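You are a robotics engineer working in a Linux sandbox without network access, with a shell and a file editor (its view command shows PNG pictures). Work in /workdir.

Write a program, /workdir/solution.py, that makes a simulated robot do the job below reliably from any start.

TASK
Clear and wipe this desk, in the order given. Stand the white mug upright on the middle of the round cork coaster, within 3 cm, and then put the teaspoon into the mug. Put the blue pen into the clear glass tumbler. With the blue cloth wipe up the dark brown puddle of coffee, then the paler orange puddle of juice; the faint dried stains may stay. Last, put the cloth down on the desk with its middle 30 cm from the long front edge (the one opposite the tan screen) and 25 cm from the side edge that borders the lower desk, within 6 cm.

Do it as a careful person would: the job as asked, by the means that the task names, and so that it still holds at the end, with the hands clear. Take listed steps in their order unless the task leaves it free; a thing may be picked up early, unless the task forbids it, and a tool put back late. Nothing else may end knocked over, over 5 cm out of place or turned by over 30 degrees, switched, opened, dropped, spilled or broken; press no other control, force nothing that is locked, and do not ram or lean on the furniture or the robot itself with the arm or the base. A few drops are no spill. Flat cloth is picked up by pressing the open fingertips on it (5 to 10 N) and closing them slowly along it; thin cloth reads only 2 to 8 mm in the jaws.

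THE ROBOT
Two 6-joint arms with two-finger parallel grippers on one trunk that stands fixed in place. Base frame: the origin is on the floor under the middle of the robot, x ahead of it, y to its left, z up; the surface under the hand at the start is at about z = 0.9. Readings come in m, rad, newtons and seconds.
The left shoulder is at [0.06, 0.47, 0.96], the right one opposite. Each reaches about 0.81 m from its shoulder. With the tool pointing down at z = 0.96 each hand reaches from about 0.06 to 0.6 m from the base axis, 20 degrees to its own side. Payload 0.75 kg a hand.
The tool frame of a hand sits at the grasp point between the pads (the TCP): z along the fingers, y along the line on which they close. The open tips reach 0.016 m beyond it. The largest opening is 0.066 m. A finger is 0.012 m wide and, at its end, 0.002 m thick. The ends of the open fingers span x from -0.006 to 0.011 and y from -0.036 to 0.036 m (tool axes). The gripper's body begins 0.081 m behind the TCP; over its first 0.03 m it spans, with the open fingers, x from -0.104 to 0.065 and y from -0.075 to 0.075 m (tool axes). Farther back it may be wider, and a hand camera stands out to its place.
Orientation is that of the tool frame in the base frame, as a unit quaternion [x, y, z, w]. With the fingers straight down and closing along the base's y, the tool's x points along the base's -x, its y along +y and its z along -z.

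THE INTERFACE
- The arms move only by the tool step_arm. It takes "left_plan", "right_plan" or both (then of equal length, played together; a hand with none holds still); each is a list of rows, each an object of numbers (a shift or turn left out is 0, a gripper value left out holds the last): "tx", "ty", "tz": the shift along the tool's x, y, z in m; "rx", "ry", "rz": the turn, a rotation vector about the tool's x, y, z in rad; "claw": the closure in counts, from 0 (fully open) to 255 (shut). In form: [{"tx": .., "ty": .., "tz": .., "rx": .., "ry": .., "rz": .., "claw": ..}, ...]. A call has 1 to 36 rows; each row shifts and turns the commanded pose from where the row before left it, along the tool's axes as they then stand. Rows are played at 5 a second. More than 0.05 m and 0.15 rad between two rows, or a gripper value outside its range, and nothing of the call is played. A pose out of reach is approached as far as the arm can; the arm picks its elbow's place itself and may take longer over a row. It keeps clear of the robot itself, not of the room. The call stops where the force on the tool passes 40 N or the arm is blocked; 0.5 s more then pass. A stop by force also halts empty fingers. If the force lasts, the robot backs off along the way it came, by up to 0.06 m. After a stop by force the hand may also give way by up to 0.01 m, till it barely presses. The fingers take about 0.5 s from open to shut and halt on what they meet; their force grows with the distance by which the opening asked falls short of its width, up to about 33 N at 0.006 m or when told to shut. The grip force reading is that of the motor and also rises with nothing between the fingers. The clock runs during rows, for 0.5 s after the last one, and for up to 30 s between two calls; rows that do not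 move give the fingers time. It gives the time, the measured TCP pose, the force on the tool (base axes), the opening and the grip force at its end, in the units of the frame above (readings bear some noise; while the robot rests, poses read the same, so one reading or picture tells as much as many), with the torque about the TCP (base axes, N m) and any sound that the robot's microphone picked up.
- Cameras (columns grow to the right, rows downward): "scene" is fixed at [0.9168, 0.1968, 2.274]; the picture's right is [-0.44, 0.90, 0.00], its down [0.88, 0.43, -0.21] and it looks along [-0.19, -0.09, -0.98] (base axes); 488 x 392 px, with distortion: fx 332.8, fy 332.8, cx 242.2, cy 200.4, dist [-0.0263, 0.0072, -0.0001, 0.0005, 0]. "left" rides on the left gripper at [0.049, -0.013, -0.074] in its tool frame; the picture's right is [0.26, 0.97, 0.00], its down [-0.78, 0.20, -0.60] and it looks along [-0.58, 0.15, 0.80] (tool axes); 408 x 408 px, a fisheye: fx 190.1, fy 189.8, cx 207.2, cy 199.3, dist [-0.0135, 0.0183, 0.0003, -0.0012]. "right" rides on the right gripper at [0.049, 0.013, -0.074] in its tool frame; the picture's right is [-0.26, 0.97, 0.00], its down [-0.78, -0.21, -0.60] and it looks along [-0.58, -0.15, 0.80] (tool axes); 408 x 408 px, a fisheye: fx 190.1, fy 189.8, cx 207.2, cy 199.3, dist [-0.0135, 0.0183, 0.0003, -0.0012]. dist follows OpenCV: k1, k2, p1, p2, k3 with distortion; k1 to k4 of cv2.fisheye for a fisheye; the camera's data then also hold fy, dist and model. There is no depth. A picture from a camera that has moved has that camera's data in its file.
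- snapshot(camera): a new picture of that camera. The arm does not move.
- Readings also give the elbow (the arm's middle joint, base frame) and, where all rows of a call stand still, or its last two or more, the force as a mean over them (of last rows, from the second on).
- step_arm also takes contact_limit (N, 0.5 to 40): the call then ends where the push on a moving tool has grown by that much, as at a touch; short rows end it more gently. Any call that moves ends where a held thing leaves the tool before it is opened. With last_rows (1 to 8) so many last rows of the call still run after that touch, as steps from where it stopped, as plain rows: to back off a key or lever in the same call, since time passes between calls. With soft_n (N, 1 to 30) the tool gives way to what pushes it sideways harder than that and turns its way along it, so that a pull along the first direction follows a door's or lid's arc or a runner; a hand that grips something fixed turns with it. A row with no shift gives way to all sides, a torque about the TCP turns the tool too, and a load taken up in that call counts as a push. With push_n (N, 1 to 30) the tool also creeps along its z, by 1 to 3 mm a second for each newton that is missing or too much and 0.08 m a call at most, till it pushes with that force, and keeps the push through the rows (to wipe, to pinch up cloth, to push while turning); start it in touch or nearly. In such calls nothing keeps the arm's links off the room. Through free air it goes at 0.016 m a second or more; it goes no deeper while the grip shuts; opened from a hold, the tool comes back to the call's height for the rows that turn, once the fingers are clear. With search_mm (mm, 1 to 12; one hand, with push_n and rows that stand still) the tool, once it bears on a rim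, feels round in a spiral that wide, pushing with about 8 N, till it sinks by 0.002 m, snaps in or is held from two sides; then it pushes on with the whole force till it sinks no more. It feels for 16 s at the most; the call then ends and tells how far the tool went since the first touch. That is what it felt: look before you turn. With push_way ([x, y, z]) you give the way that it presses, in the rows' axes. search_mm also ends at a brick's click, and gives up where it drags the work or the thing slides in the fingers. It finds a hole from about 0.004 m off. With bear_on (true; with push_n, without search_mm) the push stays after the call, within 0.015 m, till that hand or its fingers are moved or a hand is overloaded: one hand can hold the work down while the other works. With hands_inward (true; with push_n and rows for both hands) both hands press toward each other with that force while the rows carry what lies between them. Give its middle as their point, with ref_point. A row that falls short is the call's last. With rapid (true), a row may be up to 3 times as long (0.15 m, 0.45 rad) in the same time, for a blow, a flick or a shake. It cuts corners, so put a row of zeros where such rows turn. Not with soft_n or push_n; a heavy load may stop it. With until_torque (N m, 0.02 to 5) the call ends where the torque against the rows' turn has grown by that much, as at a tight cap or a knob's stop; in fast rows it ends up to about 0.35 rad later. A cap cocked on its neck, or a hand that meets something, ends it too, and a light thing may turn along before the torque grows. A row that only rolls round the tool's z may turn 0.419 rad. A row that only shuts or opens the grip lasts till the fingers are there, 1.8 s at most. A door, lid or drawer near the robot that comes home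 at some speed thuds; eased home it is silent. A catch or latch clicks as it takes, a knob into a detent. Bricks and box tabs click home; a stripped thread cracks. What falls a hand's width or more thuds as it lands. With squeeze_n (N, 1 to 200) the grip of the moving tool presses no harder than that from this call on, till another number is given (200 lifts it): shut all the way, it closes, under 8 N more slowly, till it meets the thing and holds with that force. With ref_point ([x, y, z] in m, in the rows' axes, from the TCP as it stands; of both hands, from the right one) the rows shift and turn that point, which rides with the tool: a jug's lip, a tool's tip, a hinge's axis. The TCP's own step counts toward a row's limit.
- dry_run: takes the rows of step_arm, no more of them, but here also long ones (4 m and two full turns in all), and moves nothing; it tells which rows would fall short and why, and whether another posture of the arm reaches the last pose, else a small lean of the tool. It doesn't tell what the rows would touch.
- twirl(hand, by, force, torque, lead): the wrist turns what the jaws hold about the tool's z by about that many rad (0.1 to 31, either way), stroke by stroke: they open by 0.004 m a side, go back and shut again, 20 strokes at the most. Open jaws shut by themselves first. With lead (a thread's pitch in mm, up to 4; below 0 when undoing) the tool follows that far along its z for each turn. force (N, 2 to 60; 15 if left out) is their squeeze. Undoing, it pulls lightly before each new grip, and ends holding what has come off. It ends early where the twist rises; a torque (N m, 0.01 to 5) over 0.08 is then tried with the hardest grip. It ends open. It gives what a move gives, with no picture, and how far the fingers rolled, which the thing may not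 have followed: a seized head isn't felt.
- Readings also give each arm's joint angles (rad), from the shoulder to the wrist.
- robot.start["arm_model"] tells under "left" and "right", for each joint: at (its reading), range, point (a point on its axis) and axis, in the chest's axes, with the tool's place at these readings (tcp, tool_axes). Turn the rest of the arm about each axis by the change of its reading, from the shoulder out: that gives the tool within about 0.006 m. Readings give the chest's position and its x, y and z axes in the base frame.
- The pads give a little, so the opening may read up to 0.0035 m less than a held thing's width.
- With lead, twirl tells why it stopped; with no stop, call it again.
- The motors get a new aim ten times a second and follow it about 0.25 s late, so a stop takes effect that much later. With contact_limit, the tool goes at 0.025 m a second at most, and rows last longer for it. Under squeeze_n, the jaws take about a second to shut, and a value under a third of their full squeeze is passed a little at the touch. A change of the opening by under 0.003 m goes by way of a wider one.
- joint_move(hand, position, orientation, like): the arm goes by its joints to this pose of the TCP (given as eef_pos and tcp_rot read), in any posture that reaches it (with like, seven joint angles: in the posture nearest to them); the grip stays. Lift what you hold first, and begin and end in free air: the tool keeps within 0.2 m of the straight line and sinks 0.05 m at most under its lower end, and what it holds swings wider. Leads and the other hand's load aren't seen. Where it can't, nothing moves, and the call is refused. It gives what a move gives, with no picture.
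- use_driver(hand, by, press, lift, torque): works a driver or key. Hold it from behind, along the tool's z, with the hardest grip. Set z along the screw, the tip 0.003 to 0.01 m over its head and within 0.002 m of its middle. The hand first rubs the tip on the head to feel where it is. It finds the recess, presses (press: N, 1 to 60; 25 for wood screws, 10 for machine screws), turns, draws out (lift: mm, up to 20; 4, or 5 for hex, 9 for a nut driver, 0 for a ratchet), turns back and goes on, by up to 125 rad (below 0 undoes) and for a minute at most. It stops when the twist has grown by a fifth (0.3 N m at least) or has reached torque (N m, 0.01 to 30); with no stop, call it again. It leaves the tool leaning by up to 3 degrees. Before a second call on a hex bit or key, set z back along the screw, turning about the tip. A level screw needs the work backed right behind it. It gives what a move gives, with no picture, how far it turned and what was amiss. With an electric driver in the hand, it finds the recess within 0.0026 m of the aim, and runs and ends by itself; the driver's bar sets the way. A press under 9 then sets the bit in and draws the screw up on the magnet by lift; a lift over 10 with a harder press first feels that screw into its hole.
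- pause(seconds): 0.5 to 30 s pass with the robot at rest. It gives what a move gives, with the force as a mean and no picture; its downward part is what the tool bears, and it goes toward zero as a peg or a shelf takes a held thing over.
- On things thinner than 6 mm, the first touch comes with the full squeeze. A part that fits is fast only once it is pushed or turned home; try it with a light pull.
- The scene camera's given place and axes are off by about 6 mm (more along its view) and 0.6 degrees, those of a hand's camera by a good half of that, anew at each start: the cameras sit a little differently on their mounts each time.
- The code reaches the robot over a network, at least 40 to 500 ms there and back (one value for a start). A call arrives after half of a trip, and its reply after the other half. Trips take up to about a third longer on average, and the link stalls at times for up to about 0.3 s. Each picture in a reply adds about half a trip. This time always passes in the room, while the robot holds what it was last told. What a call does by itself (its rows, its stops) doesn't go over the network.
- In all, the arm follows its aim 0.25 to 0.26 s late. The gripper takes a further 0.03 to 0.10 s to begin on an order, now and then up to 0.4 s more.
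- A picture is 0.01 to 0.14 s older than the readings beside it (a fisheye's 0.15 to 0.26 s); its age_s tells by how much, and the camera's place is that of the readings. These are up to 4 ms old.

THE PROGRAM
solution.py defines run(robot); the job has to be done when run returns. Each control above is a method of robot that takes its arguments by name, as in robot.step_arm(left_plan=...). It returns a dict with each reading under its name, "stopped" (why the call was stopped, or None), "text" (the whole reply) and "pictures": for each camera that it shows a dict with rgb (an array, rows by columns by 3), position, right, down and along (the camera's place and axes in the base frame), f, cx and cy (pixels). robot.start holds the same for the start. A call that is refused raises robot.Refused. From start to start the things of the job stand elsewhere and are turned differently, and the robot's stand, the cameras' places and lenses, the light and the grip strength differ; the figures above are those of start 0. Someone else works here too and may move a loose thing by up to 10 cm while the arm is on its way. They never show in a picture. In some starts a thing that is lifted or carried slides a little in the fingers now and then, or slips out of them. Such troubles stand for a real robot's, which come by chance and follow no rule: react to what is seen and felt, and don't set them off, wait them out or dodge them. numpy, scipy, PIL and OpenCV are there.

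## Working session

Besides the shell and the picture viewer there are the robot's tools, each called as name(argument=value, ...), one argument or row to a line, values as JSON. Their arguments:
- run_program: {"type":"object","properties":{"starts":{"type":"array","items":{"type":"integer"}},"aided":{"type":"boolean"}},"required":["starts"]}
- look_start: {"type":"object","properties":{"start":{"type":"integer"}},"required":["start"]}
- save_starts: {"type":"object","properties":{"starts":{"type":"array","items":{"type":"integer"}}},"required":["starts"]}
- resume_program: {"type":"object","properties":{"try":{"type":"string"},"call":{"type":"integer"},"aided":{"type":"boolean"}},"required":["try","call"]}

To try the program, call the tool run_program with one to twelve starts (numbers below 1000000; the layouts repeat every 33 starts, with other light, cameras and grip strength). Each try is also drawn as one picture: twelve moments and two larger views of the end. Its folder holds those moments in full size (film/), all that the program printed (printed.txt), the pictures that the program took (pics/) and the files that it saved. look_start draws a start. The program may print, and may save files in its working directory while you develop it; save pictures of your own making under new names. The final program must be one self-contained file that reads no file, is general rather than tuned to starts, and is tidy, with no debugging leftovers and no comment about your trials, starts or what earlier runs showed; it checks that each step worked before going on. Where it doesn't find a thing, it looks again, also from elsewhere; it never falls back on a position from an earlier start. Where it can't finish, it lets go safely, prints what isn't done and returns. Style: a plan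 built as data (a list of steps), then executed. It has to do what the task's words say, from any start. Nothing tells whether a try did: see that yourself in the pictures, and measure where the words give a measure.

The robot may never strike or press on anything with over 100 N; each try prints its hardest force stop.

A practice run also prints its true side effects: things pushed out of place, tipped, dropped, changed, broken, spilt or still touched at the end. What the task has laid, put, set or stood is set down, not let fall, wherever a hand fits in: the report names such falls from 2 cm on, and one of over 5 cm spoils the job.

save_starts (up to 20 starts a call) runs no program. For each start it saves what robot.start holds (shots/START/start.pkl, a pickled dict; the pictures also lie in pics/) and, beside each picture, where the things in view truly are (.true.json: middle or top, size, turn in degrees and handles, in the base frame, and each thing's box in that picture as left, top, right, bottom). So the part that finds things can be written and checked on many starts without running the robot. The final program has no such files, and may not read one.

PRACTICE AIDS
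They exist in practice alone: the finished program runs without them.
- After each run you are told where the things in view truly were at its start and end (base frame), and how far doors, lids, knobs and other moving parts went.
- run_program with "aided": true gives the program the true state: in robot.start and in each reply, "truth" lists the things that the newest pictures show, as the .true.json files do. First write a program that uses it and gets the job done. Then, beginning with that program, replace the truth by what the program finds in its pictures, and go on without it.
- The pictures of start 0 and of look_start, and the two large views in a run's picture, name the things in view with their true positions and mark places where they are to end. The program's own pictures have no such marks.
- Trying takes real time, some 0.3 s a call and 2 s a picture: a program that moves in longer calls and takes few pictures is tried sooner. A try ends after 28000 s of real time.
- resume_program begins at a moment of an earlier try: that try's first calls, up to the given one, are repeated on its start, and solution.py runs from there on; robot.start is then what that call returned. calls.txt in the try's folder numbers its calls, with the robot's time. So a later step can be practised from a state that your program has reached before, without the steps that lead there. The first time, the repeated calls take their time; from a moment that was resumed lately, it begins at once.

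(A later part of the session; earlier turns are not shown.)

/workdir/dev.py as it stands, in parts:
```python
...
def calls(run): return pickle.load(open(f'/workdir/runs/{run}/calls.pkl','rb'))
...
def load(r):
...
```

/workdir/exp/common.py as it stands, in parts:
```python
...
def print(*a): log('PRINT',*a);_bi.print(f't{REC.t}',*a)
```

```bash
cd /workdir && cat src/d_desk.py src/e_find.py; cat exp/evalheld.py; ls; ls runs 2>/dev/null | tail -30
```

```text
# ---------------------------------------------------------------------------------------------
# Finding the desk
# ---------------------------------------------------------------------------------------------
@dataclass
class Desk:
    corner: np.ndarray
    along: np.ndarray
    corner_seen: bool = False

    @property
    def inward(self):
        return -leftward(self.along)

    @property
    def cloth_place(self):
        return self.place(CLOTH_FROM_SIDE, CLOTH_FROM_FRONT)

    def place(self, from_side, from_front):
        return self.corner + np.multiply.outer(from_side, self.along) + \
            np.multiply.outer(from_front, self.inward)

    def measure(self, xy):
        """Distances from the side edge and from the front edge."""
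        return (xy - self.corner) @ self.along, (xy - self.corner) @ self.inward

    def inset(self, xy):
        """Distance from the border of the part of the desk that is worked on."""
        side, front = self.measure(xy)
        return np.minimum(np.minimum(side, 1.02 - side), np.minimum(front, 0.58 - front))


def is_bare(tone):
    return (tone[..., 0] > -0.3) & (np.hypot(tone[..., 1], tone[..., 2]) < 0.07)


def edge_offsets(view, points, normal, reach):
    """How far along the normal the desk's top begins at these points, and how clearly."""
    steps = np.arange(-reach, reach + 1e-6, 0.001)
    tone, seen = view.at(at_height(points[:, None] + steps[:, None] * normal, DESK_Z))
    rise = np.gradient(cv2.GaussianBlur(np.exp(tone[..., 0]), (9, 1), 2), axis=1)
    return steps[rise.argmax(1)], rise.max(1) * seen.all(1)


def find_desk(view):
    """The front edge is the long border beside the cloth; the side edge closes it on the right."""
    grid = Grid((-0.5, -1.4), (1.5, 1.6), 0.008)
    tone, seen = view.top(grid)
    bare = is_bare(tone) & seen
    blue = blur(seen & (tone[..., 1] < -0.7), 4) * (blur(bare, 12) > 0.15)
    anchor, strength = grid.peak(blue)
    if strength < 0.2:
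        return None
    on, off = grid.xy[bare] - anchor, grid.xy[seen & ~bare] - anchor
    angles, scores, depths = np.radians(np.arange(0, 360, 2.0)), [], []
    for angle in angles:
        inside, outside = (np.histogram(-p @ heading(angle), 50, (0, 0.5),
                                        weights=np.exp(-(p ** 2).sum(1) / 0.4))[0] for p in (on, off))
        step = (inside - outside)[:-3] - (inside - outside)[3:]
        scores.append(step.max())
        depths.append(0.01 * (step.argmax() + 2))
    best = int(np.argmax(np.array(scores) + np.roll(scores, -len(angles) // 4)))
    if scores[best] < 50:
        return None
    desk = Desk(anchor - heading(angles[best]) * depths[best], leftward(heading(angles[best])))
    spots = np.arange(-0.3, 1.0, 0.01)
    for reach in (0.03, 0.012):
        offset, weight = edge_offsets(view, desk.place(spots, 0.0), desk.inward, reach)
        weight, line = np.minimum(weight, 0.03) * (weight > 0.015), np.zeros(2)
        for slack in (0.03, 0.008, 0.004, 0.002):
            fit = weight / (1 + ((offset - np.polyval(line, spots)) / slack) ** 2)
            line = np.polyfit(spots, offset, 1, w=fit + 1e-9)
        desk = Desk(desk.place(0.0, line[1]), unit(desk.along + line[0] * desk.inward))
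    spots, depths = np.arange(-0.55, 0.2, 0.004), np.arange(0.01, 0.13, 0.004)
    tone, seen = view.at(at_height(desk.place(spots[:, None], depths[None, :]), DESK_Z))
    on, off = (is_bare(tone) & seen).mean(1), (~is_bare(tone) & seen).mean(1)
    ends = np.cumsum(off - on)
    end = int(np.argmax(ends))
    if min(off[max(end - 3, 0):end + 1].max(), on[end:end + 5].max()) < 0.45:
        return Desk(desk.place(-0.14, 0.0), desk.along)
    desk = Desk(desk.place(spots[end], 0.0), desk.along, True)
    offset, weight = edge_offsets(view, desk.place(0.0, depths), desk.along, 0.012)
    if (weight > 0.015).sum() > 5:
        desk.corner = desk.place(np.median(offset[weight > 0.015]), 0.0)
    return desk


# ---------------------------------------------------------------------------------------------
# Finding the things
# ---------------------------------------------------------------------------------------------
@dataclass
class Thing:
    """`angle` points to a mug's handle, a spoon's bowl or a pen's tip, or along a cloth."""
    xy: np.ndarray
    angle: float = 0.0
    score: float = 0.0
    outline: np.ndarray = field(default_factory=lambda: np.zeros((0, 2)))
    area: float = 0.0
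    base: float = DESK_Z
    filled: bool = False

    def ends(self):
        half = heading(self.angle) * STICK_LENGTH / 2
        return self.xy - half, self.xy + half


def ramp(value, zero, one):
    return np.clip((value - zero) / (one - zero), 0, 1)


def climb(score, start, steps, rounds=4):
    """Pattern search for the nearest maximum of a score."""
    here, steps = np.array(start, float), np.diag(steps).astype(float)
    best = score(here)
    for _ in range(rounds):
        for _ in range(12):
            tries = np.vstack([here + steps, here - steps])
            values = [score(t) for t in tries]
            if max(values) <= best:
                break
            here, best = tries[int(np.argmax(values))], max(values)
        steps /= 2
    return here, best


def spread(image, kernel):
    """Weighted mean of an image under a kernel, at every cell."""
    return cv2.filter2D(image.astype(np.float32), -1, (kernel / kernel.sum()).astype(np.float32),
                        borderType=cv2.BORDER_CONSTANT)


def ring(grid, inner, outer):
    reach = int(outer / grid.cell) + 1
    radius = np.hypot(*np.mgrid[-reach:reach + 1, -reach:reach + 1]) * grid.cell
    return ramp(radius, inner - grid.cell, inner) * ramp(radius, outer + grid.cell, outer)


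def cup_points(thing, radius=MUG_RADIUS, handle=False):
    rim = thing.xy + radius * circle(16)
    if handle:
        rim = thing.xy + np.array([[r, s] for r in (0.035, 0.078) for s in (-0.008, 0.008)]) @ \
            np.array([heading(thing.angle), leftward(heading(thing.angle))])
    return np.vstack([at_height(rim, thing.base + 0.015 * handle), at_height(rim, thing.base + MUG_HEIGHT)])


def cup_room(cup):
    """Points around a cup and whatever may lean in it."""
    return np.vstack([cup_points(cup), at_height(cup.xy + 0.055 * circle(12), cup.base + STICK_LENGTH)])


def on_coaster(view, mug):
    """Where a mug that the view shows stands, given that the coaster raises it."""
    rim, base = view.project(at_height(mug.xy, mug.base + MUG_HEIGHT)), DESK_Z + COASTER_HEIGHT
    return replace(mug, xy=view.on_plane(rim, base + MUG_HEIGHT), base=base)


class Survey:
    """Looks for things in one picture, over the desk or only near where a thing was. What has been
    found is blotted out, so that it is not taken for something else."""

    def __init__(self, view, desk, near=None):
        self.view, self.desk, self.base = view, desk, near.base if near else DESK_Z
        if near is None:
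            corners = desk.place(np.array([-0.06, -0.06, 1.05, 1.05]),
                                 np.array([-0.06, 0.6, -0.06, 0.6]))
            self.grid = Grid(corners.min(0), corners.max(0), 0.0025)
        else:
            self.grid = Grid.around(near.xy, 0.19, 0.002)
        self.inset = desk.inset(self.grid.xy)
        self.tone, self.seen = view.top(self.grid)
        self.taken, self.wet = np.zeros((2, *view.seen.shape), np.uint8)
        self.cover, self.vacant = None, self.inset > 0
        self.on_desk = morph(desk.inset(view.on_plane()) > 0.002, cv2.MORPH_ERODE, 2)

    def cells(self, metres):
        return metres / self.grid.cell

    def blot(self, points, margin=0.006):
        self.taken |= morph(self.view.outline_of(points), cv2.MORPH_DILATE,
                            min(margin / self.view.grain(points.mean(0)), 12))

    def blot_thing(self, name, thing):
        if name in ("mug", "tumbler"):
            self.blot(cup_points(thing), 0.002)
            self.vacant &= self.grid.distance(thing.xy) > 0.07
            if thing.filled:
                self.blot(cup_room(thing))
            if name == "mug":
                self.blot(cup_points(thing, handle=True), 0.005)
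                self.cover = thing if thing.base > DESK_Z else on_coaster(self.view, thing)
        elif name in ("pen", "spoon"):
            self.blot(at_height(thing.ends(), DESK_Z + 0.005), 0.011)
            if name == "spoon":
                bowl = thing.xy + 0.048 * heading(thing.angle)
                self.blot(at_height(bowl + 0.018 * circle(8), DESK_Z + 0.005))
        else:
            self.blot(at_height(thing.outline, DESK_Z + 0.003), 0.012 if name == "cloth" else 0.006)
            if name == "cloth":
                self.vacant &= ~morph(self.grid.fill(thing.outline), cv2.MORPH_DILATE, self.cells(0.02))
            if name in PUDDLES:
                self.wet |= self.view.outline_of(at_height(thing.xy + 1.3 * (thing.outline - thing.xy), DESK_Z))

    def free(self, z=DESK_Z):
        """Cells of that level which show and are not blotted out."""
        taken, seen = self.view.top(self.grid, z, self.taken)
        return seen & (taken < 0.5)

    def usable(self):
        """Pixels that show a part of the desk that is not blotted out."""
        return (self.on_desk & self.view.seen & (self.taken == 0)).astype(np.float32)

    def patches(self, mask):
        """The connected patches of a mask, with their bays filled, as things; the largest first."""
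        found = []
        for contour in cv2.findContours(mask.astype(np.uint8), cv2.RETR_EXTERNAL,
                                        cv2.CHAIN_APPROX_NONE)[0]:
            filled = cv2.fillConvexPoly(np.zeros(mask.shape, np.uint8), cv2.convexHull(contour), 1)
            contour = cv2.findContours(filled, cv2.RETR_EXTERNAL, cv2.CHAIN_APPROX_NONE)[0][0]
            m = cv2.moments(contour)
            if m["m00"] > 0:
                centre = self.grid.low + np.array([m["m10"], m["m01"]]) / m["m00"] * self.grid.cell
                angle = 0.5 * np.arctan2(2 * m["mu11"], m["mu20"] - m["mu02"])
                found.append(Thing(centre, angle, 1.0, self.grid.low + contour[:, 0] * self.grid.cell,
                                   m["m00"] * self.grid.cell ** 2))
        return sorted(found, key=lambda thing: -thing.area)

    def detail(self):
        """The picture's fine marks: its tone less the tone of the surroundings."""
        spot = at_height(self.grid.xy.mean((0, 1)), DESK_Z)
        size = 2 * int(np.clip(0.022 / self.view.grain(spot), 3, 30)) + 1
        coded = np.clip(self.view.tone * (100, 200, 200) + 128, 0, 255).astype(np.uint8)
        wide = np.clip((cv2.medianBlur(coded, size) - 128.0) / (100, 200, 200),
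                       (-0.35, -0.04, -0.04), (0.2, 0.04, 0.04))
        return (self.view.tone - wide).astype(np.float32)

    def cloth(self):
        blue = self.seen & (self.tone[..., 1] < -0.5) & (self.inset > -0.05)
        blue = morph(blue, cv2.MORPH_CLOSE, self.cells(0.004))
        blue &= morph(blue | ~self.seen, cv2.MORPH_OPEN, self.cells(0.011))
        found = self.patches(blue)
        return found[0] if found and found[0].area > 0.0015 else None

    def coaster(self):
        return self.bare_coaster() or (self.cover and self.covered_coaster(self.cover))

    def covered_coaster(self, mug):
        """The disc that best explains the cork which shows around a mug's foot."""
        grid, level = Grid.around(mug.xy, 0.115, 0.0015), DESK_Z + COASTER_HEIGHT - 0.001
        china = self.view.outline_of(cup_points(mug)) | self.view.outline_of(cup_points(mug, handle=True))
        beside = self.view.seen & self.on_desk & (china == 0) & (self.wet == 0)
        cork = ramp(self.view.tone[..., 1], 0.04, 0.2) * ramp(self.view.tone[..., 0], -1.2, -0.9)
        votes, _ = self.view.top(grid, level, (cork - 0.3) * beside)
        area = spread(votes, ring(grid, 0, COASTER_RADIUS - 0.001)) * np.pi * COASTER_RADIUS ** 2
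        xy, best = grid.peak(area * (grid.distance(mug.xy) < 0.06))
        return Thing(xy, 0.0, best * 1e3, xy + COASTER_RADIUS * circle(32)) if best > 4e-5 else None

    def bare_coaster(self):
        cork = ramp(self.view.tone[..., 1], 0.15, 0.35) * ramp(self.view.tone[..., 0], -0.65, -0.45)
        level = DESK_Z + COASTER_HEIGHT
        cork, usable = (cork * self.usable()).astype(np.float32), self.usable()
        flat, free = (self.view.top(self.grid, level, image)[0] for image in (cork, usable))
        kernel = ring(self.grid, 0.02, 0.048)
        xy, fill = self.grid.peak(spread(flat, kernel) / (spread(free, kernel) + 0.2) * (self.inset > 0.02))
        if fill < 0.4:
            return None
        spokes = circle(48)[:, None] * np.array([-0.004, -0.002, 0.002, 0.004])[:, None]

        def border(xy):
            points = at_height(xy + COASTER_RADIUS * circle(48)[:, None] + spokes, level - 0.002)
            drop = np.maximum(self.view.at(points, cork)[0] @ (0.5, 0.5, -0.5, -0.5), 0)
            shown = self.view.at(points, usable)[0][:, 1:].min(1)
            return (drop * shown).sum() / (shown.sum() + 10)

        starts = xy + np.vstack([[0, 0], 0.008 * circle(8), 0.016 * circle(12)])
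        xy, score = climb(border, max(starts, key=border), (0.004, 0.004))
        return Thing(xy, 0.0, score, xy + COASTER_RADIUS * circle(32)) if score > 0.2 else None

    def puddles(self):
        """The coffee and the juice; either may be None."""
        wet = self.free() & (self.tone[..., 1] > 0.42) & (self.inset > 0.004)
        found = dict.fromkeys(PUDDLES)
        for patch in self.patches(morph(wet, cv2.MORPH_CLOSE, self.cells(0.006))):
            inside = wet & (self.grid.distance(patch.xy) < 0.02)
            if patch.area > 4e-4 and inside.any():
                name = "coffee" if np.median(self.tone[inside, 0]) < -0.7 else "juice"
                found[name] = found[name] or patch
        return found

    def mug(self):
        view, free = self.view, (self.view.seen & (self.taken == 0)).astype(np.float32)
        light, warmth = view.tone[..., 0], view.tone[..., 1]
        white = (ramp(warmth, -0.015, -0.07) * ramp(warmth, -0.5, -0.35) * ramp(light, -0.6, -0.35)).astype(np.float32)
        shade = ramp(light, 0.1, -0.4) * ramp(warmth, -0.5, -0.35)

        def share(image, inner, outer, unseen):
            """The mean over what shows of a ring at the rim's level; what is hidden tends to `unseen`."""
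            shown, total = (spread(view.top(self.grid, self.base + MUG_HEIGHT, layer)[0], ring(self.grid, inner, outer))
                            for layer in (free, image * free))
            return (total + 0.15 * unseen) / (shown + 0.15)

        rough = (share(white, 0.034, 0.038, 0) - 0.6 * share(white, 0.045, 0.051, 0)) * \
            share(shade, 0, 0.03, 0.5) * self.vacant
        fits = []
        for _ in range(6):
            xy, fill = self.grid.peak(rough)
            near = self.grid.distance(xy) < 0.04
            if fill > 0.04:
                starts = self.grid.xy[::2, ::2][(near & (rough > 0.6 * fill))[::2, ::2]]
                xy, score = climb(self.rim_match, max([xy, *starts], key=self.rim_match), (0.002, 0.002), 3)
                fits.append(Thing(xy, 0.0, score * np.sqrt(fill), base=self.base))
            rough = rough * ~near
        mug = max(fits, key=lambda fit: fit.score, default=None)
        return replace(mug, angle=self.handle(mug.xy)) if mug and mug.score > 0.09 else None

    def rim_match(self, xy):
        """How well the picture shows a mug's pale, thin rim around this spot."""
        level = self.base + MUG_HEIGHT
        step = max(0.0045, 1.6 * self.view.grain(at_height(xy, level)))
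        radii = MUG_RADIUS - MUG_WALL / 2 + np.array([-step, 0, step])
        tone, seen = self.view.at(at_height(xy + circle(48)[:, None] * radii[:, None], level))
        inner = np.clip(tone[:, 1, 0] - tone[:, 0, 0], -0.1, 0.2)
        outer = np.clip(tone[:, 1, 0] - tone[:, 2, 0] + tone[:, 2, 1] - tone[:, 1, 1], -0.1, 0.2)
        pale = ramp(tone[:, 1, 0], -0.6, -0.3) * ramp(np.abs(tone[:, 1, 1] + 0.15), 0.25, 0.15)
        shown = seen.all(1)
        return (shown * pale * (inner + outer + 2 * np.minimum(inner, outer))).sum() / (0.6 * shown.sum() + 9.6)

    def handle(self, xy):
        """The direction in which a mug's handle stands out: a pale strip with duller ground on
        both sides, or else hidden behind the body."""
        view, loop = self.view, np.array([[0.05, 0.079], [0.057, 0.079], [0.064, 0.075], [0.07, 0.066], [0.073, 0.055]])
        flat = xy + circle(72)[:, None] * loop[:, :1]
        points = at_height(flat, self.base) + loop[:, 1:] * UP
        across = np.cross(at_height(circle(72), 0), unit(points.mean((0, 1)) - view.pose.p))
        across *= (0.009 + view.grain(points[0, 0])) / np.linalg.norm(across, axis=1, keepdims=True)
        tone, seen = view.at(points + np.array([0, 1, -1])[:, None, None, None] * across[:, None])
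        pale = np.clip(tone[..., 0], -0.25, 0.3) - 3 * np.clip(tone[..., 1], -0.12, 0.02)
        strip = np.clip(pale[0] - 0.75 * pale[1:].max(0) - 0.25 * pale[1:].min(0), -0.1, 0.35)
        behind = (view.at(points, self.view.outline_of(cup_points(Thing(xy, base=self.base))))[0] > 0.5) & \
            (circle(72) @ unit(view.pose.p[:2] - xy) < -0.3)[:, None]
        total = np.where(behind | ~seen.all(0), 0.05, strip * ramp(tone[0, ..., 1], -0.35, -0.25)).mean(1)
        return float(wrap(np.argmax(total + 0.5 * (np.roll(total, 1) + np.roll(total, -1))) * np.pi / 36))

    def tumbler(self):
        view, level = self.view, DESK_Z + GLASS_HEIGHT
        marks = ramp(-self.detail()[..., 0], 0.02, 0.12).astype(np.float32)
        usable = self.usable()

        def ring_score(z, radius):
            dark, use = (view.top(self.grid, z, image)[0] for image in (marks * usable, usable))
            means = [spread(dark, k) / (spread(use, k) + 0.2) for k in
                     (ring(self.grid, r - 0.0008, r + 0.0008) for r in radius + np.array([-0.008, 0, 0.008]))]
            return means[1] - 0.5 * (means[0] + means[2])

        rough = ring_score(level, GLASS_RADIUS - 0.001) + 0.5 * ring_score(DESK_Z + 0.012, 0.027)
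        xy, score = self.grid.peak(rough * self.vacant)
        if score < 0.25:
            return None
        soft = blur(marks * usable, 0.7)
        rim = (GLASS_RADIUS - 0.001) * circle(64)
        xy, _ = climb(lambda xy: view.at(at_height(xy + rim, level), soft)[0].mean(), xy, (0.001, 0.001), 2)
        return Thing(xy, 0.0, score)

    def stick(self, parts, least):
        """The best match of a long thing, given as (image, weight, points along and across it)."""
        level, usable = DESK_Z + 0.005, self.usable()
        parts = [((image * usable).astype(np.float32), weight, points) for image, weight, points in parts]
        maps = [blur(self.view.top(self.grid, level, image)[0], self.cells(0.0015)) for image, _, _ in parts]

        def turned(points, angle):
            return points @ np.array([heading(angle), leftward(heading(angle))])

        def match(state):
            return sum(weight * self.view.at(at_height(state[:2] + turned(points, state[2]), level),
                                             image)[0].mean() for image, weight, points in parts)

        marked = (blur(maps[0], self.cells(0.008)) * (self.inset > 0))[::2, ::2]
        centres = self.grid.xy[::2, ::2].reshape(-1, 2)[np.argsort(marked, axis=None)[-700:]]
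        peaks = []
        for angle in np.radians(np.arange(0, 360, 5)):
            total = sum(weight * sample(flat, self.grid.index(centres[:, None] + turned(points, angle))).mean(1)
                        for flat, (_, weight, points) in zip(maps, parts))
            peaks.append((total.max(), *centres[total.argmax()], angle))
        fits = [climb(match, peak[1:], (0.003, 0.003, 0.04), 3) for peak in sorted(peaks)[-4:]]
        state, score = max(fits, key=lambda fit: fit[1])
        return Thing(state[:2], float(wrap(state[2])), score) if score > least else None

    def pen(self):
        light, warmth = self.view.tone[..., 0], self.view.tone[..., 1]
        blue, dark = ramp(warmth, -0.15, -0.6), ramp(light, -0.2, -0.8)
        return self.stick([(blue, 0.6, strip(-0.066, 0.018, 0.002)), (dark, 0.5, strip(-0.066, 0.06, 0.002)),
                           (blue, -0.15, strip(0.03, 0.06, 0.002)),
                           (np.maximum(blue, dark), -0.8, np.vstack([
                               strip(-0.06, 0.06, 0.015), strip(-0.086, -0.078, 0.002),
                               strip(0.074, 0.082, 0.002)]))], 0.25)

    def spoon(self):
        light, warmth, _ = np.moveaxis(self.detail(), -1, 0)
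        steel = ramp(np.hypot(light / 0.3, np.minimum(warmth, 0) / 0.12), 0.15, 1.0) * \
            ramp(np.abs(warmth), 0.45, 0.25)
        bowl = np.vstack([circle(12) * (0.017, 0.01), circle(6) * (0.008, 0.005)]) + (0.048, 0)
        around = np.vstack([strip(-0.07, 0.014, 0.014), strip(-0.086, -0.078, 0.002),
                            (circle(16) * (0.031, 0.023) + (0.048, 0))[np.r_[0:7, 10:16]]])
        return self.stick([(steel, 0.6, strip(-0.067, 0.026, 0.0015)), (steel, 0.4, bowl),
                           (steel, -1.0, around)], 0.3)


def strip(start, end, half_width):
    return np.array([[s, w] for s in np.arange(start, end + 1e-6, 0.004) for w in (-half_width, half_width)])


def change_at(before, after, cup):
    """By how much (in square metres of a plain mark) a cup's inside and the space above it differ
    between two pictures of the fixed camera."""
    region = after.outline_of(cup_room(cup)) & before.seen & after.seen
    change = blur(after.tone[..., 0] - before.tone[..., 0], 0.6)
    return float((ramp(np.abs(change - blur(change, 3)), 0.06, 0.2) * region).sum()) * after.grain(at_height(cup.xy, 1)) ** 2


SOUGHT = ("cloth", "mug", "coaster", "puddles", "pen", "tumbler", "spoon")


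def find_things(view, desk, names=SOUGHT, known=None, near=None):
    """The things of these names that a picture shows, beside those that are known."""
    survey, things = Survey(view, desk, near), {}
    for name, thing in (known or {}).items():
        survey.blot_thing(name, thing)
    for name in names:
        found = getattr(survey, name)()
        for key, thing in (found if name == "puddles" else {name: found}).items():
            if thing is not None:
                things[key] = thing
                survey.blot_thing(key, thing)
    mug, coaster = things.get("mug"), things.get("coaster") or (known or {}).get("coaster")
    if mug and coaster and norm(mug.xy - coaster.xy) < COASTER_RADIUS:
        things["mug"] = on_coaster(view, mug)
    return things


exec(open('/workdir/dev.py').read())
import sys,time
if len(sys.argv)>2: exec(open('/tmp/fit.py').read())
if len(sys.argv)>3: exec(sys.argv[3])
ims=[];E=[]
for r in records(sys.argv[1],lambda r:r['load']=='mug' and r['hand']):
    v,D,T=load(r);h=r['grip'][0];e=forward(h,r['arms'][h][0])@Pose(*r['grip'][1:3])
    t0=time.time();P,sc,st=held_mug(v,forward(h,r["arms"][h][0]),e);dt=time.time()-t0
    t=r['truth']['mug'];c=np.array(t['centre'])-at_height(0.019*heading(np.radians(t['yaw'])),0)
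    tl=lambda P:np.degrees(np.arccos(P.R[2,2]))
    e0=(e.apply((0,0,0.047))-c)*1e3;e1=(P.apply((0,0,0.047))-c)*1e3
    E.append((*e0,tl(e)-t.get('tilt',0),*e1,tl(P)-t.get('tilt',0),sc))
    im=np.ascontiguousarray(v.rgb.copy())
    for u in v.project(P.apply(mug_edges(P.inverse().apply(v.pose.p)))).reshape(-1,2): cv2.circle(im,tuple(int(x) for x in u.round()),1,(0,255,0),-1)
    im=im[:272,:272].copy() if (e.inverse()@forward(h,r['arms'][h][0])).inverse().p[1]<0 else im[:272,-272:].copy()
    cv2.putText(im,f"{r['run']} #{r['call']} {sc:.2f} t{t.get('tilt')}/{tl(P):.0f} {e1.round().astype(int)}",(2,12),0,0.4,(255,255,0),1)
    ims.append((-(abs(e1[2])+abs(E[-1][7])),len(ims),im))
E=np.array(E);np.set_printoptions(precision=1,suppress=True)
print(len(E),'dt',dt,'\nmean',E.mean(0),'\nstd ',E.std(0),'\nmax ',np.abs(E).max(0),'\nscore',np.percentile(E[:,-1],[0,5,25,50,100]).round(2).tolist())
ims=[i[2] for i in sorted(ims)][:20]
from PIL import Image
Image.fromarray(np.vstack([np.hstack(ims[i:i+5]) for i in range(0,len(ims)//5*5,5)])).save('/tmp/hm.png')
dev.py
ed.py
exp
lg.py
mk.py
mont.py
pics
runs
shots
solution.py
src
start0
tab.py
v
014_start10
014_start13
014_start14
014_start21
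014_start5
015_start33
015_start35
015_start36
015_start37
015_start38
015_start39
015_start40
015_start41
015_start42
015_start43
015_start46
015_start57
016_start34
016_start44
016_start45
016_start48
016_start49
016_start50
016_start51
016_start52
016_start53
016_start55
016_start58
016_start73
017_start55
```

```bash
cd /workdir && grep -h "PRINT" runs/01[5-7]*/log.txt | sed 's/^.*PRINT//' | cut -c1-230 | sort | uniq -c | sort -rn | head -40; cat exp/recorder.py; cat exp/e8.py | head -50
```

```text
     12  The desk is cleared and wiped.
      7  While trying to put the teaspoon into the mug: the spoon is not in the hand
      6  While letting go: the left arm stopped: stopped in row 4 (left hand): the force on the tool passed its limit at 40 N (the readings are from after the stop); the commanded pose is now the measured one
      5  Not done: put the teaspoon into the mug; put the pen into the tumbler; wipe up the coffee; wipe up the juice; lay the cloth down at its place
      4  While trying to stand the mug on the coaster: the fingers did not get over the mug's rim
      4  While trying to put the teaspoon into the mug: the mug does not show where it was
      3  While trying to stand the mug on the coaster: the mug does not show where it was
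      3  While letting go: the left arm stopped: stopped in row 3 (left hand): the force on the tool passed its limit at 40 N (the readings are from after the stop); the commanded pose is now the measured one
      2  While trying to wipe up the coffee: the right arm stopped: stopped in row 4 (right hand): the held thing left the tool; the commanded pose is now the measured one
      2  While trying to stand the mug on the coaster: the mug is not in the hand
      2  While trying to put the teaspoon into the mug: the spoon does not show where it was
      2  While trying to put the teaspoon into the mug: the left arm stopped: stopped in row 9 (left hand): the held thing left the tool; the commanded pose is now the measured one
      2  While trying to put the teaspoon into the mug: the left arm stopped: stopped in row 4 (left hand): the force on the tool passed its limit at 40 N (the readings are from after the stop); the commanded pose is now the measured one
      2  While trying to put the pen into the tumbler: the left arm stopped: stopped in row 1 (left hand): the force on the tool passed its limit at 40 N (the readings are from after the stop); the commanded pose is now the measured one
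      2  While trying to put the pen into the tumbler: the left arm stopped: out of reach
      2  Not done: wipe up the coffee; wipe up the juice; lay the cloth down at its place
      1  While trying to stand the mug on the coaster: the right arm stopped: stopped in row 11 (right hand): the held thing left the tool; the commanded pose is now the measured one
      1  While trying to stand the mug on the coaster: the coaster is not where it was
      1  While trying to put the teaspoon into the mug: the right arm stopped: stopped in row 32 (right hand): the held thing left the tool; the commanded pose is now the measured one
      1  While trying to put the teaspoon into the mug: the right arm stopped: stopped in row 25 (right hand): the held thing left the tool; the commanded pose is now the measured one
      1  While trying to put the teaspoon into the mug: the left arm stopped: stopped in row 5 (left hand): the force on the tool passed its limit at 40 N (the readings are from after the stop); the commanded pose is now the measured one
      1  While trying to put the pen into the tumbler: the right arm stopped: stopped in row 9 (right hand): the held thing left the tool; the commanded pose is now the measured one
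      1  While trying to put the pen into the tumbler: the pen is not in the hand
      1  While trying to put the pen into the tumbler: the left arm stopped: stopped in row 6 (left hand): the held thing left the tool; the commanded pose is now the measured one
      1  While trying to put the pen into the tumbler: the left arm stopped: stopped in row 4 (left hand): the force on the tool passed its limit at 40 N (the readings are from after the stop); the commanded pose is now the measured one
      1  While trying to put the pen into the tumbler: the left arm stopped: stopped in row 3 (left hand): the force on the tool passed its limit at 40 N (the readings are from after the stop); the commanded pose is now the measured one
      1  While trying to put the pen into the tumbler: the left arm stopped: stopped in row 2 (left hand): the force on the tool passed its limit at 40 N (the readings are from after the stop); the commanded pose is now the measured one
      1  While trying to put the pen into the tumbler: the left arm stopped: stopped in row 1 (left hand): the force on the tool passed its limit at 44 N (the readings are from after the stop); the commanded pose is now the measured one
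      1  While trying to put the pen into the tumbler: the left arm stopped: stopped in row 1 (left hand): the force on the tool passed its limit at 42 N (the readings are from after the stop); the commanded pose is now the measured one
      1  While letting go: the left arm stopped: stopped in row 1 (left hand): the force on the tool passed its limit at 40 N (the readings are from after the stop); the commanded pose is now the measured one
      1  On the way to the tumbler: the left arm stopped: stopped in row 14 (left hand): the held thing left the tool; the commanded pose is now the measured one
      1  On the way to the mug: the left arm stopped: stopped in row 5 (left hand): the held thing left the tool; the commanded pose is now the measured one
      1  Not done: stand the mug on the coaster; put the teaspoon into the mug; put the pen into the tumbler; wipe up the coffee; wipe up the juice; lay the cloth down at its place
      1  Not done: stand the mug on the coaster; put the teaspoon into the mug; put the pen into the tumbler
      1  Not done: put the teaspoon into the mug; put the pen into the tumbler
      1  Not done: put the pen into the tumbler; wipe up the coffee; wipe up the juice; lay the cloth down at its place
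      1  Not done: put the pen into the tumbler
import pickle as _pk, traceback as _tb, builtins as _bi
np.set_printoptions(precision=4,suppress=True,linewidth=220)
_f=[None]
def log(*a):
    if _f[0] is None: _f[0]=open('log.txt','w')
    _bi.print(*a,file=_f[0],flush=True)
class _Rec:
    def __init__(s,r): s.r=r;s.start=r.start;s.Refused=r.Refused;s.calls=[('start',{},{a:b for a,b in r.start.items() if a!='pictures'})];s.truth={t['name']:t for t in r.start.get('truth',[])};s.t=0;s.fresh=set()
    def __getattr__(s,n):
        def f(**k):
            o=getattr(s.r,n)(**k);s.calls.append((n,k,{a:b for a,b in o.items() if a!='pictures'}));s.t=o.get('t',s.t)
            s.fresh={t['name'] for t in o.get('truth') or []}
            for t in o.get('truth') or []: s.truth[t['name']]=t
            if o.get('stopped'): log('  !! call',len(s.calls)-1,n,o['stopped'])
            snd=[l for l in o.get('text','').splitlines() if 'sound' in l.lower() or 'heard' in l.lower()]
            if snd: log('  ** call',len(s.calls)-1,snd)
            return o
        return f
_run=run
def run(robot):
    global REC
    REC=r=_Rec(robot)
    try: _run(r)
    except Exception: log(_tb.format_exc());_bi.print(_tb.format_exc()[-800:])
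    finally: _pk.dump(r.calls,open('calls.pkl','wb'));_pk.dump(VIEWS,open('views.pkl','wb'));log('END',_head());_bi.print('end',_head())
def run(robot):
    a=Arm.__new__(Arm);a.robot,a.side=robot,'left';a.offsets=np.zeros(6);a.take(robot.start);a.command=forward('left',a.reading)
    a.rising=np.ones(6,bool);a.trim=np.zeros((2,6));a.lead=np.zeros(6);a.weight=0;a.in_step=False;a.aim=a.q
    q0=a.q.copy();print('q0',q0.round(2))
    def at(e):
        q=q0.copy();q[2]=e;q[1]=q0[1]-0.03-(e-q0[2])/2;q[4]=q0[4]-(e-q0[2])/2;return q
    def go(e,w):
        n=0
        for n in range(5):
            q=at(e);P,Q=forward('left',a.q),forward('left',q)
            path=np.linspace(a.q,q,20)[1:]
            eff=sum(norm(forward('left',x).p-forward('left',y).p) for x,y in zip(path,path[1:]))+1e-4
            try:
                a.follow(path,eff/(abs(a.q[2]-e)/w+0.2));break
            except Setback as s: print('   stop at q3 %.2f'%a.q[2],str(s)[22:40],'F %.0f'%norm(a.force))
        print(f'to {e} at {w} rad/s: stops {n} q3 {a.q[2]:.2f} F {norm(a.force):.0f}')
    for w in (0.04,0.08,0.16,0.32):
        go(0.42,w);go(0.9,w)
    for e in (0.42,0.9,0.42,0.9):
        P=forward('left',at(e))
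        r=robot.joint_move(hand='left',position=P.p.tolist(),orientation=Rotation.from_matrix(P.R).as_quat().tolist(),like=np.insert(at(e),2,0).tolist());a.take(r)
        print('joint_move',e,r['stopped'],a.q.round(2),norm(a.force),r['t'])
```

```bash
cd /workdir && grep -n "force on the tool" -B3 -A2 runs/016_start34/log.txt | cut -c1-200 | head -50; cat runs/017_start55/printed.txt | head -40; python - <<'E'
import pickle
c=pickle.load(open('/workdir/runs/016_start34/calls.pkl','rb'))
for i,(n,k,o) in enumerate(c):
    if o.get('stopped') and 'force' in o['stopped']:
        print(i,n,len(k.get('left_plan',[])),o['left_joint angles'],o['left_contact_force'],'before',c[i-1][2].get('left_joint angles'));
print([o['text'] for n,k,o in c if o.get('stopped')][0])
c=pickle.load(open('/workdir/runs/016_start49/calls.pkl','rb'))
print([o['text'] for n,k,o in c if 'out of reach' in o.get('text','')][0])
E
```

```text
126-  #110 t225.1 w528 put_into/reach_for/travel left p [0.5   0.002 0.988] err [ 2 -2  1] F [ 5.2 -4.9  6.8] gap 0.0
127-   GLANCE hand ['spoon'] {'spoon': (array([9, 2]), np.float32(0.8), -2.88)} true [ 4 -2]
128-  #112 t228.1 w536 put_into/lower/glide left p [ 0.501 -0.002  0.915] err [ -3   4 -16] F [-18.4  19.1   2.3] gap 0.0
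129:  !! call 113 step_arm stopped in row 4 (left hand): the force on the tool passed its limit at 40 N (the readings are from after the stop); the commanded pose is now the measured one
130:PRINT While trying to put the teaspoon into the mug: the left arm stopped: stopped in row 4 (left hand): the force on the tool passed its limit at 40 N (the readings are from after the stop); the 
131-  #114 t231.3 w542 come_to_rest/recover/let_go left grip (0.0, 4) p [ 0.503 -0.005  0.923] gap 0.0
132:  !! call 116 step_arm stopped in row 3 (left hand): the force on the tool passed its limit at 40 N (the readings are from after the stop); the commanded pose is now the measured one
133:PRINT While letting go: the left arm stopped: stopped in row 3 (left hand): the force on the tool passed its limit at 40 N (the readings are from after the stop); the commanded pose is now the mea
134-  #117 t235.2 w549 come_to_rest/recover/let_go left grip (0.0, 4) p [ 0.501 -0.003  0.927] gap 0.0
135-  #119 t237.8 w554 come_to_rest/recover/let_go/withdraw left p [0.491 0.014 0.971] err [-1  1 -3] F [ 25.9 -27.8   5.6] gap 0.0
--
140-  #123 t262.9 w611 put_into/reach_for/travel left p [0.5   0.006 0.977] err [  2   0 -10] F [-22.1  22.7  -7.3] gap 0.0
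141-   GLANCE hand ['spoon'] {'spoon': (array([4, 1]), np.float32(0.75), -2.87)} true [ 3 -2]
142-  #125 t265.6 w619 put_into/lower/glide left p [ 0.501 -0.001  0.915] err [ -4   3 -16] F [ 1.4 -1.   9.3] gap 0.0
143:  !! call 126 step_arm stopped in row 5 (left hand): the force on the tool passed its limit at 40 N (the readings are from after the stop); the commanded pose is now the measured one
144:PRINT While trying to put the teaspoon into the mug: the left arm stopped: stopped in row 5 (left hand): the force on the tool passed its limit at 40 N (the readings are from after the stop); the 
145-  #127 t269.0 w626 come_to_rest/recover/let_go left grip (0.0, 4) p [ 0.503 -0.004  0.917] gap 0.0
146-  #129 t271.9 w633 come_to_rest/recover/let_go/withdraw left p [0.498 0.008 0.967] err [  0   3 -17] F [  9.  -10.    5.4] gap 0.0
q0 [0.59 0.71 0.6  0.09 0.73 0.03]
   stop at q3 0.59 stopped in row 9 ( F 5
to 0.42 at 0.04 rad/s: stops 1 q3 0.39 F 32
   stop at q3 0.44 stopped in row 7 ( F 30
   stop at q3 0.46 stopped in row 8 ( F 26
   stop at q3 0.48 stopped in row 8 ( F 4
   stop at q3 0.49 stopped in row 6 ( F 23
   stop at q3 0.51 stopped in row 6 ( F 24
to 0.9 at 0.04 rad/s: stops 4 q3 0.51 F 24
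to 0.42 at 0.08 rad/s: stops 0 q3 0.42 F 34
   stop at q3 0.45 stopped in row 5 ( F 31
   stop at q3 0.47 stopped in row 6 ( F 10
   stop at q3 0.49 stopped in row 7 ( F 25
   stop at q3 0.50 stopped in row 5 ( F 14
   stop at q3 0.52 stopped in row 8 ( F 9
to 0.9 at 0.08 rad/s: stops 4 q3 0.52 F 9
to 0.42 at 0.16 rad/s: stops 0 q3 0.42 F 5
   stop at q3 0.47 stopped in row 4 ( F 36
   stop at q3 0.51 stopped in row 5 ( F 20
   stop at q3 0.53 stopped in row 7 ( F 33
   stop at q3 0.55 stopped in row 4 ( F 13
   stop at q3 0.57 stopped in row 4 ( F 7
to 0.9 at 0.16 rad/s: stops 4 q3 0.57 F 7
to 0.42 at 0.32 rad/s: stops 0 q3 0.38 F 21
   stop at q3 0.53 stopped in row 5 ( F 27
   stop at q3 0.56 stopped in row 4 ( F 33
   stop at q3 0.60 stopped in row 5 ( F 37
   stop at q3 0.63 stopped in row 4 ( F 3
   stop at q3 0.66 stopped in row 4 ( F 34
to 0.9 at 0.32 rad/s: stops 4 q3 0.66 F 34
joint_move 0.42 None [0.59 0.78 0.44 0.09 0.82 0.04] 35.875757831716946 320.5
joint_move 0.9 None [0.58 0.59 0.89 0.09 0.59 0.03] 35.42400316169814 321.9
joint_move 0.42 None [0.59 0.78 0.42 0.09 0.83 0.04] 33.759739335486586 323.4
joint_move 0.9 None [0.58 0.59 0.89 0.09 0.6  0.03] 35.74982517439771 324.9
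Traceback (most recent call last):
  File "solution.py", line 2152, in run
113 step_arm 5 [0.801, 0.946, 0.0, 0.546, 0.082, 1.264, -1.115] [-24.2, 24.6, -6.4] before [0.799, 0.955, 0.0, 0.548, 0.086, 1.281, -1.115]
116 step_arm 6 [0.801, 0.92, 0.0, 0.579, 0.08, 1.255, -1.115] [9.5, -9.4, 7.2] before [0.801, 0.953, 0.0, 0.545, 0.08, 1.265, -1.115]
126 step_arm 5 [0.798, 0.942, 0.0, 0.574, 0.089, 1.243, -1.117] [-2.3, 2.0, -1.3] before [0.798, 0.948, 0.0, 0.56, 0.086, 1.276, -1.117]
t: 198.4
left_eef_pos: [0.4481, 0.0745, 1.0215]
left_tcp_rot: [0.925, 0.37, 0.082, 0.021]
left_contact_force: [-22.1, 25.6, -13.1]
left_moment: [-0.27, -0.3, -0.04]
left_finger_gap: 0.0001
left_grip_force: 22.2
left_joint angles: [0.845, 0.726, 0.0, 0.597, -0.141, 1.721, -1.564]
left_elbow: [0.2218, 0.288, 1.1453]
right_eef_pos: [0.215, -0.4023, 1.2248]
right_tcp_rot: [-0.191, 0.977, 0.026, 0.09]
right_contact_force: [-0.2, -0.5, -0.1]
right_moment: [-0.09, 0.27, 0.02]
right_finger_gap: 0.0401
right_grip_force: 0.0
right_joint angles: [0.393, -0.565, 0.0, 1.51, 0.017, 2.012, 0.016]
right_elbow: [-0.0425, -0.5117, 1.2439]
left joints allow a turn about the tool's z of: [1.396, -4.538]
chest position: [0.0002, 0.0001, 0.9601]
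chest axes: [[1.0, 0.0, 0.0], [0.0, 1.0, 0.0], [0.0, 0.0, 1.0]]
stopped in row 5 (left hand): the held thing left the tool; the commanded pose is now the measured one
t: 191.3
left_eef_pos: [0.6416, 0.1828, 1.0369]
left_tcp_rot: [0.616, -0.456, 0.511, 0.389]
left_contact_force: [4.0, -1.3, 0.0]
left_mean force: [3.3, -0.73, 0.36]
left_moment: [0.0, 0.03, 0.01]
left_finger_gap: 0.0128
left_grip_force: 0.0
left_joint angles: [0.185, 0.731, 0.0, 1.08, 1.499, 1.079, 1.4]
left_elbow: [0.3015, 0.4239, 1.1431]
left hand out of reach, approached as far as the arm can: row 1 (row 1: the arm can't take that pose from this posture; short by 0.0 m and 0.052 rad)
right_eef_pos: [0.2322, -0.4701, 1.2251]
right_tcp_rot: [-0.01, 0.995, 0.003, 0.097]
right_contact_force: [2.2, 1.1, 0.7]
right_mean force: [1.92, 0.6, 0.68]
right_moment: [0.02, -0.02, -0.05]
right_finger_gap: 0.0302
right_grip_force: 0.0
right_joint angles: [-0.014, -0.562, 0.0, 1.506, 0.012, 2.004, -0.03]
right_elbow: [-0.0495, -0.4674, 1.2458]
left joints allow a turn about the tool's z of: [4.363, -1.571]
chest position: [-0.0002, 0.0001, 0.9599]
chest axes: [[1.0, 0.0, 0.0], [0.0, 1.0, 0.0], [0.0, 0.0, 1.0]]
```

```bash
cd /workdir && grep -n "out of reach" -B6 -A2 runs/016_start49/log.txt | cut -c1-220 | head -30;  python - <<'E'
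import pickle,numpy as np,glob
np.set_printoptions(precision=3,suppress=True,linewidth=200)
for f in sorted(glob.glob('/workdir/runs/01[4-6]*/calls.pkl')):
  c=pickle.load(open(f,'rb'))
  for i,(n,k,o) in enumerate(c):
    if 'out of reach' in o.get('text',''):
        s='left' if 'left_plan' in k else 'right'
        print(f[-22:-10],i,len(k[s+'_plan']),k[s+'_plan'][0],'\n  ',o[s+'_joint angles'],c[i-1][2].get(s+'_joint angles'),[l for l in o['text'].splitlines() if 'out of reach' in l])
print([(j['range']) for j in c[0][2]['arm_model']['left']['joints']] if 'joints' in c[0][2]['arm_model']['left'] else c[0][2]['arm_model']['left'])
E
```

```text
98-   GLANCE hand ['tumbler'] {} true [ 5 -2]
99-   GLANCE scene ['tumbler'] {'tumbler': (array([0, 0]), 0.72, 0.0)} true [ 5 -2]
100-  #92 t186.8 w459 put_into/insert/lower/glide left p [0.64  0.183 1.038] err [ 1 -2  2] F [ 9.  -0.7  6.1] gap 0.0078
101-       held pen off [  2  -2 -10] {'centre': [0.645, 0.169, 0.983], 'yaw': -170.0, 'tilt': 90, 'foot_top_z': [0.912, 1.054]}
102-  #93 t188.5 w463 put_into/insert/lower/touch/glide left p [0.64  0.182 1.037] err [ 0 -2 13] F [18.  -2.  12.5] gap 0.0077
103-       held pen off [ 1  0 -9] {'centre': [0.645, 0.169, 0.983], 'yaw': -159.0, 'tilt': 90, 'foot_top_z': [0.912, 1.054]}
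104:PRINT While trying to put the pen into the tumbler: the left arm stopped: out of reach
105-  #97 t195.0 w478 come_to_rest/recover/withdraw left p [0.637 0.183 1.145] err [-2  1  6] F [-11.    0.3  -8.5] gap 0.0128
106-       held pen off [  -5    9 -132] {'centre': [0.637, 0.179, 0.969], 'yaw': 128.0, 'tilt': 125, 'foot_top_z': [0.908, 1.029]}
/015_start41 107 6 {'claw': 203} 
   [0.335, 0.365, 0.0, 1.419, 0.656, 0.538, 2.335] None ["left hand out of reach, approached as far as the arm can: row 1 (row 1: the arm can't take that pose from this posture; short by 0.0 m and 0.052 rad)"]
/016_start49 95 6 {'claw': 204} 
   [0.185, 0.731, 0.0, 1.08, 1.499, 1.079, 1.4] [0.185, 0.731, 0.0, 1.08, 1.497, 1.079, 1.401] ["left hand out of reach, approached as far as the arm can: row 1 (row 1: the arm can't take that pose from this posture; short by 0.0 m and 0.052 rad)"]
{'at': [-0.00209, -0.3358, 0.0, 1.58371, 0.00035, 1.90084, -0.00332], 'range': [[-3.05433, 3.05433], [-1.81514, 1.22173], [0.0, 0.0], [0.03491, 3.10669], [-3.05433, 3.05433], [-1.8326, 2.19911], [-3.05433, 3.05433]], 'point': [[0.06, 0.47, -0.0481], [0.06, 0.47, 0.0], [0.06, 0.47, 0.0], [0.0173, 0.4699, 0.3029], [0.207, 0.4703, 0.3663], [0.3018, 0.4705, 0.3981], [0.3011, 0.4705, 0.2933]], 'axis': [[0.0, 0.0, -1.0], [-0.0021, 1.0, 0.0], [0.0, 0.0, 0.0], [-0.0021, 1.0, 0.0], [-0.9483, -0.002, -0.3173], [-0.0019, 1.0, -0.0004], [0.0071, 0.0004, 1.0]], 'slides': [False, False, False, False, False, False, False], 'tcp': [0.3005, 0.4704, 0.1983], 'tool_axes': [[-1.0, 0.0006, 0.0063], [0.0006, 1.0, -0.0004], [-0.0063, -0.0004, -1.0]]}
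```

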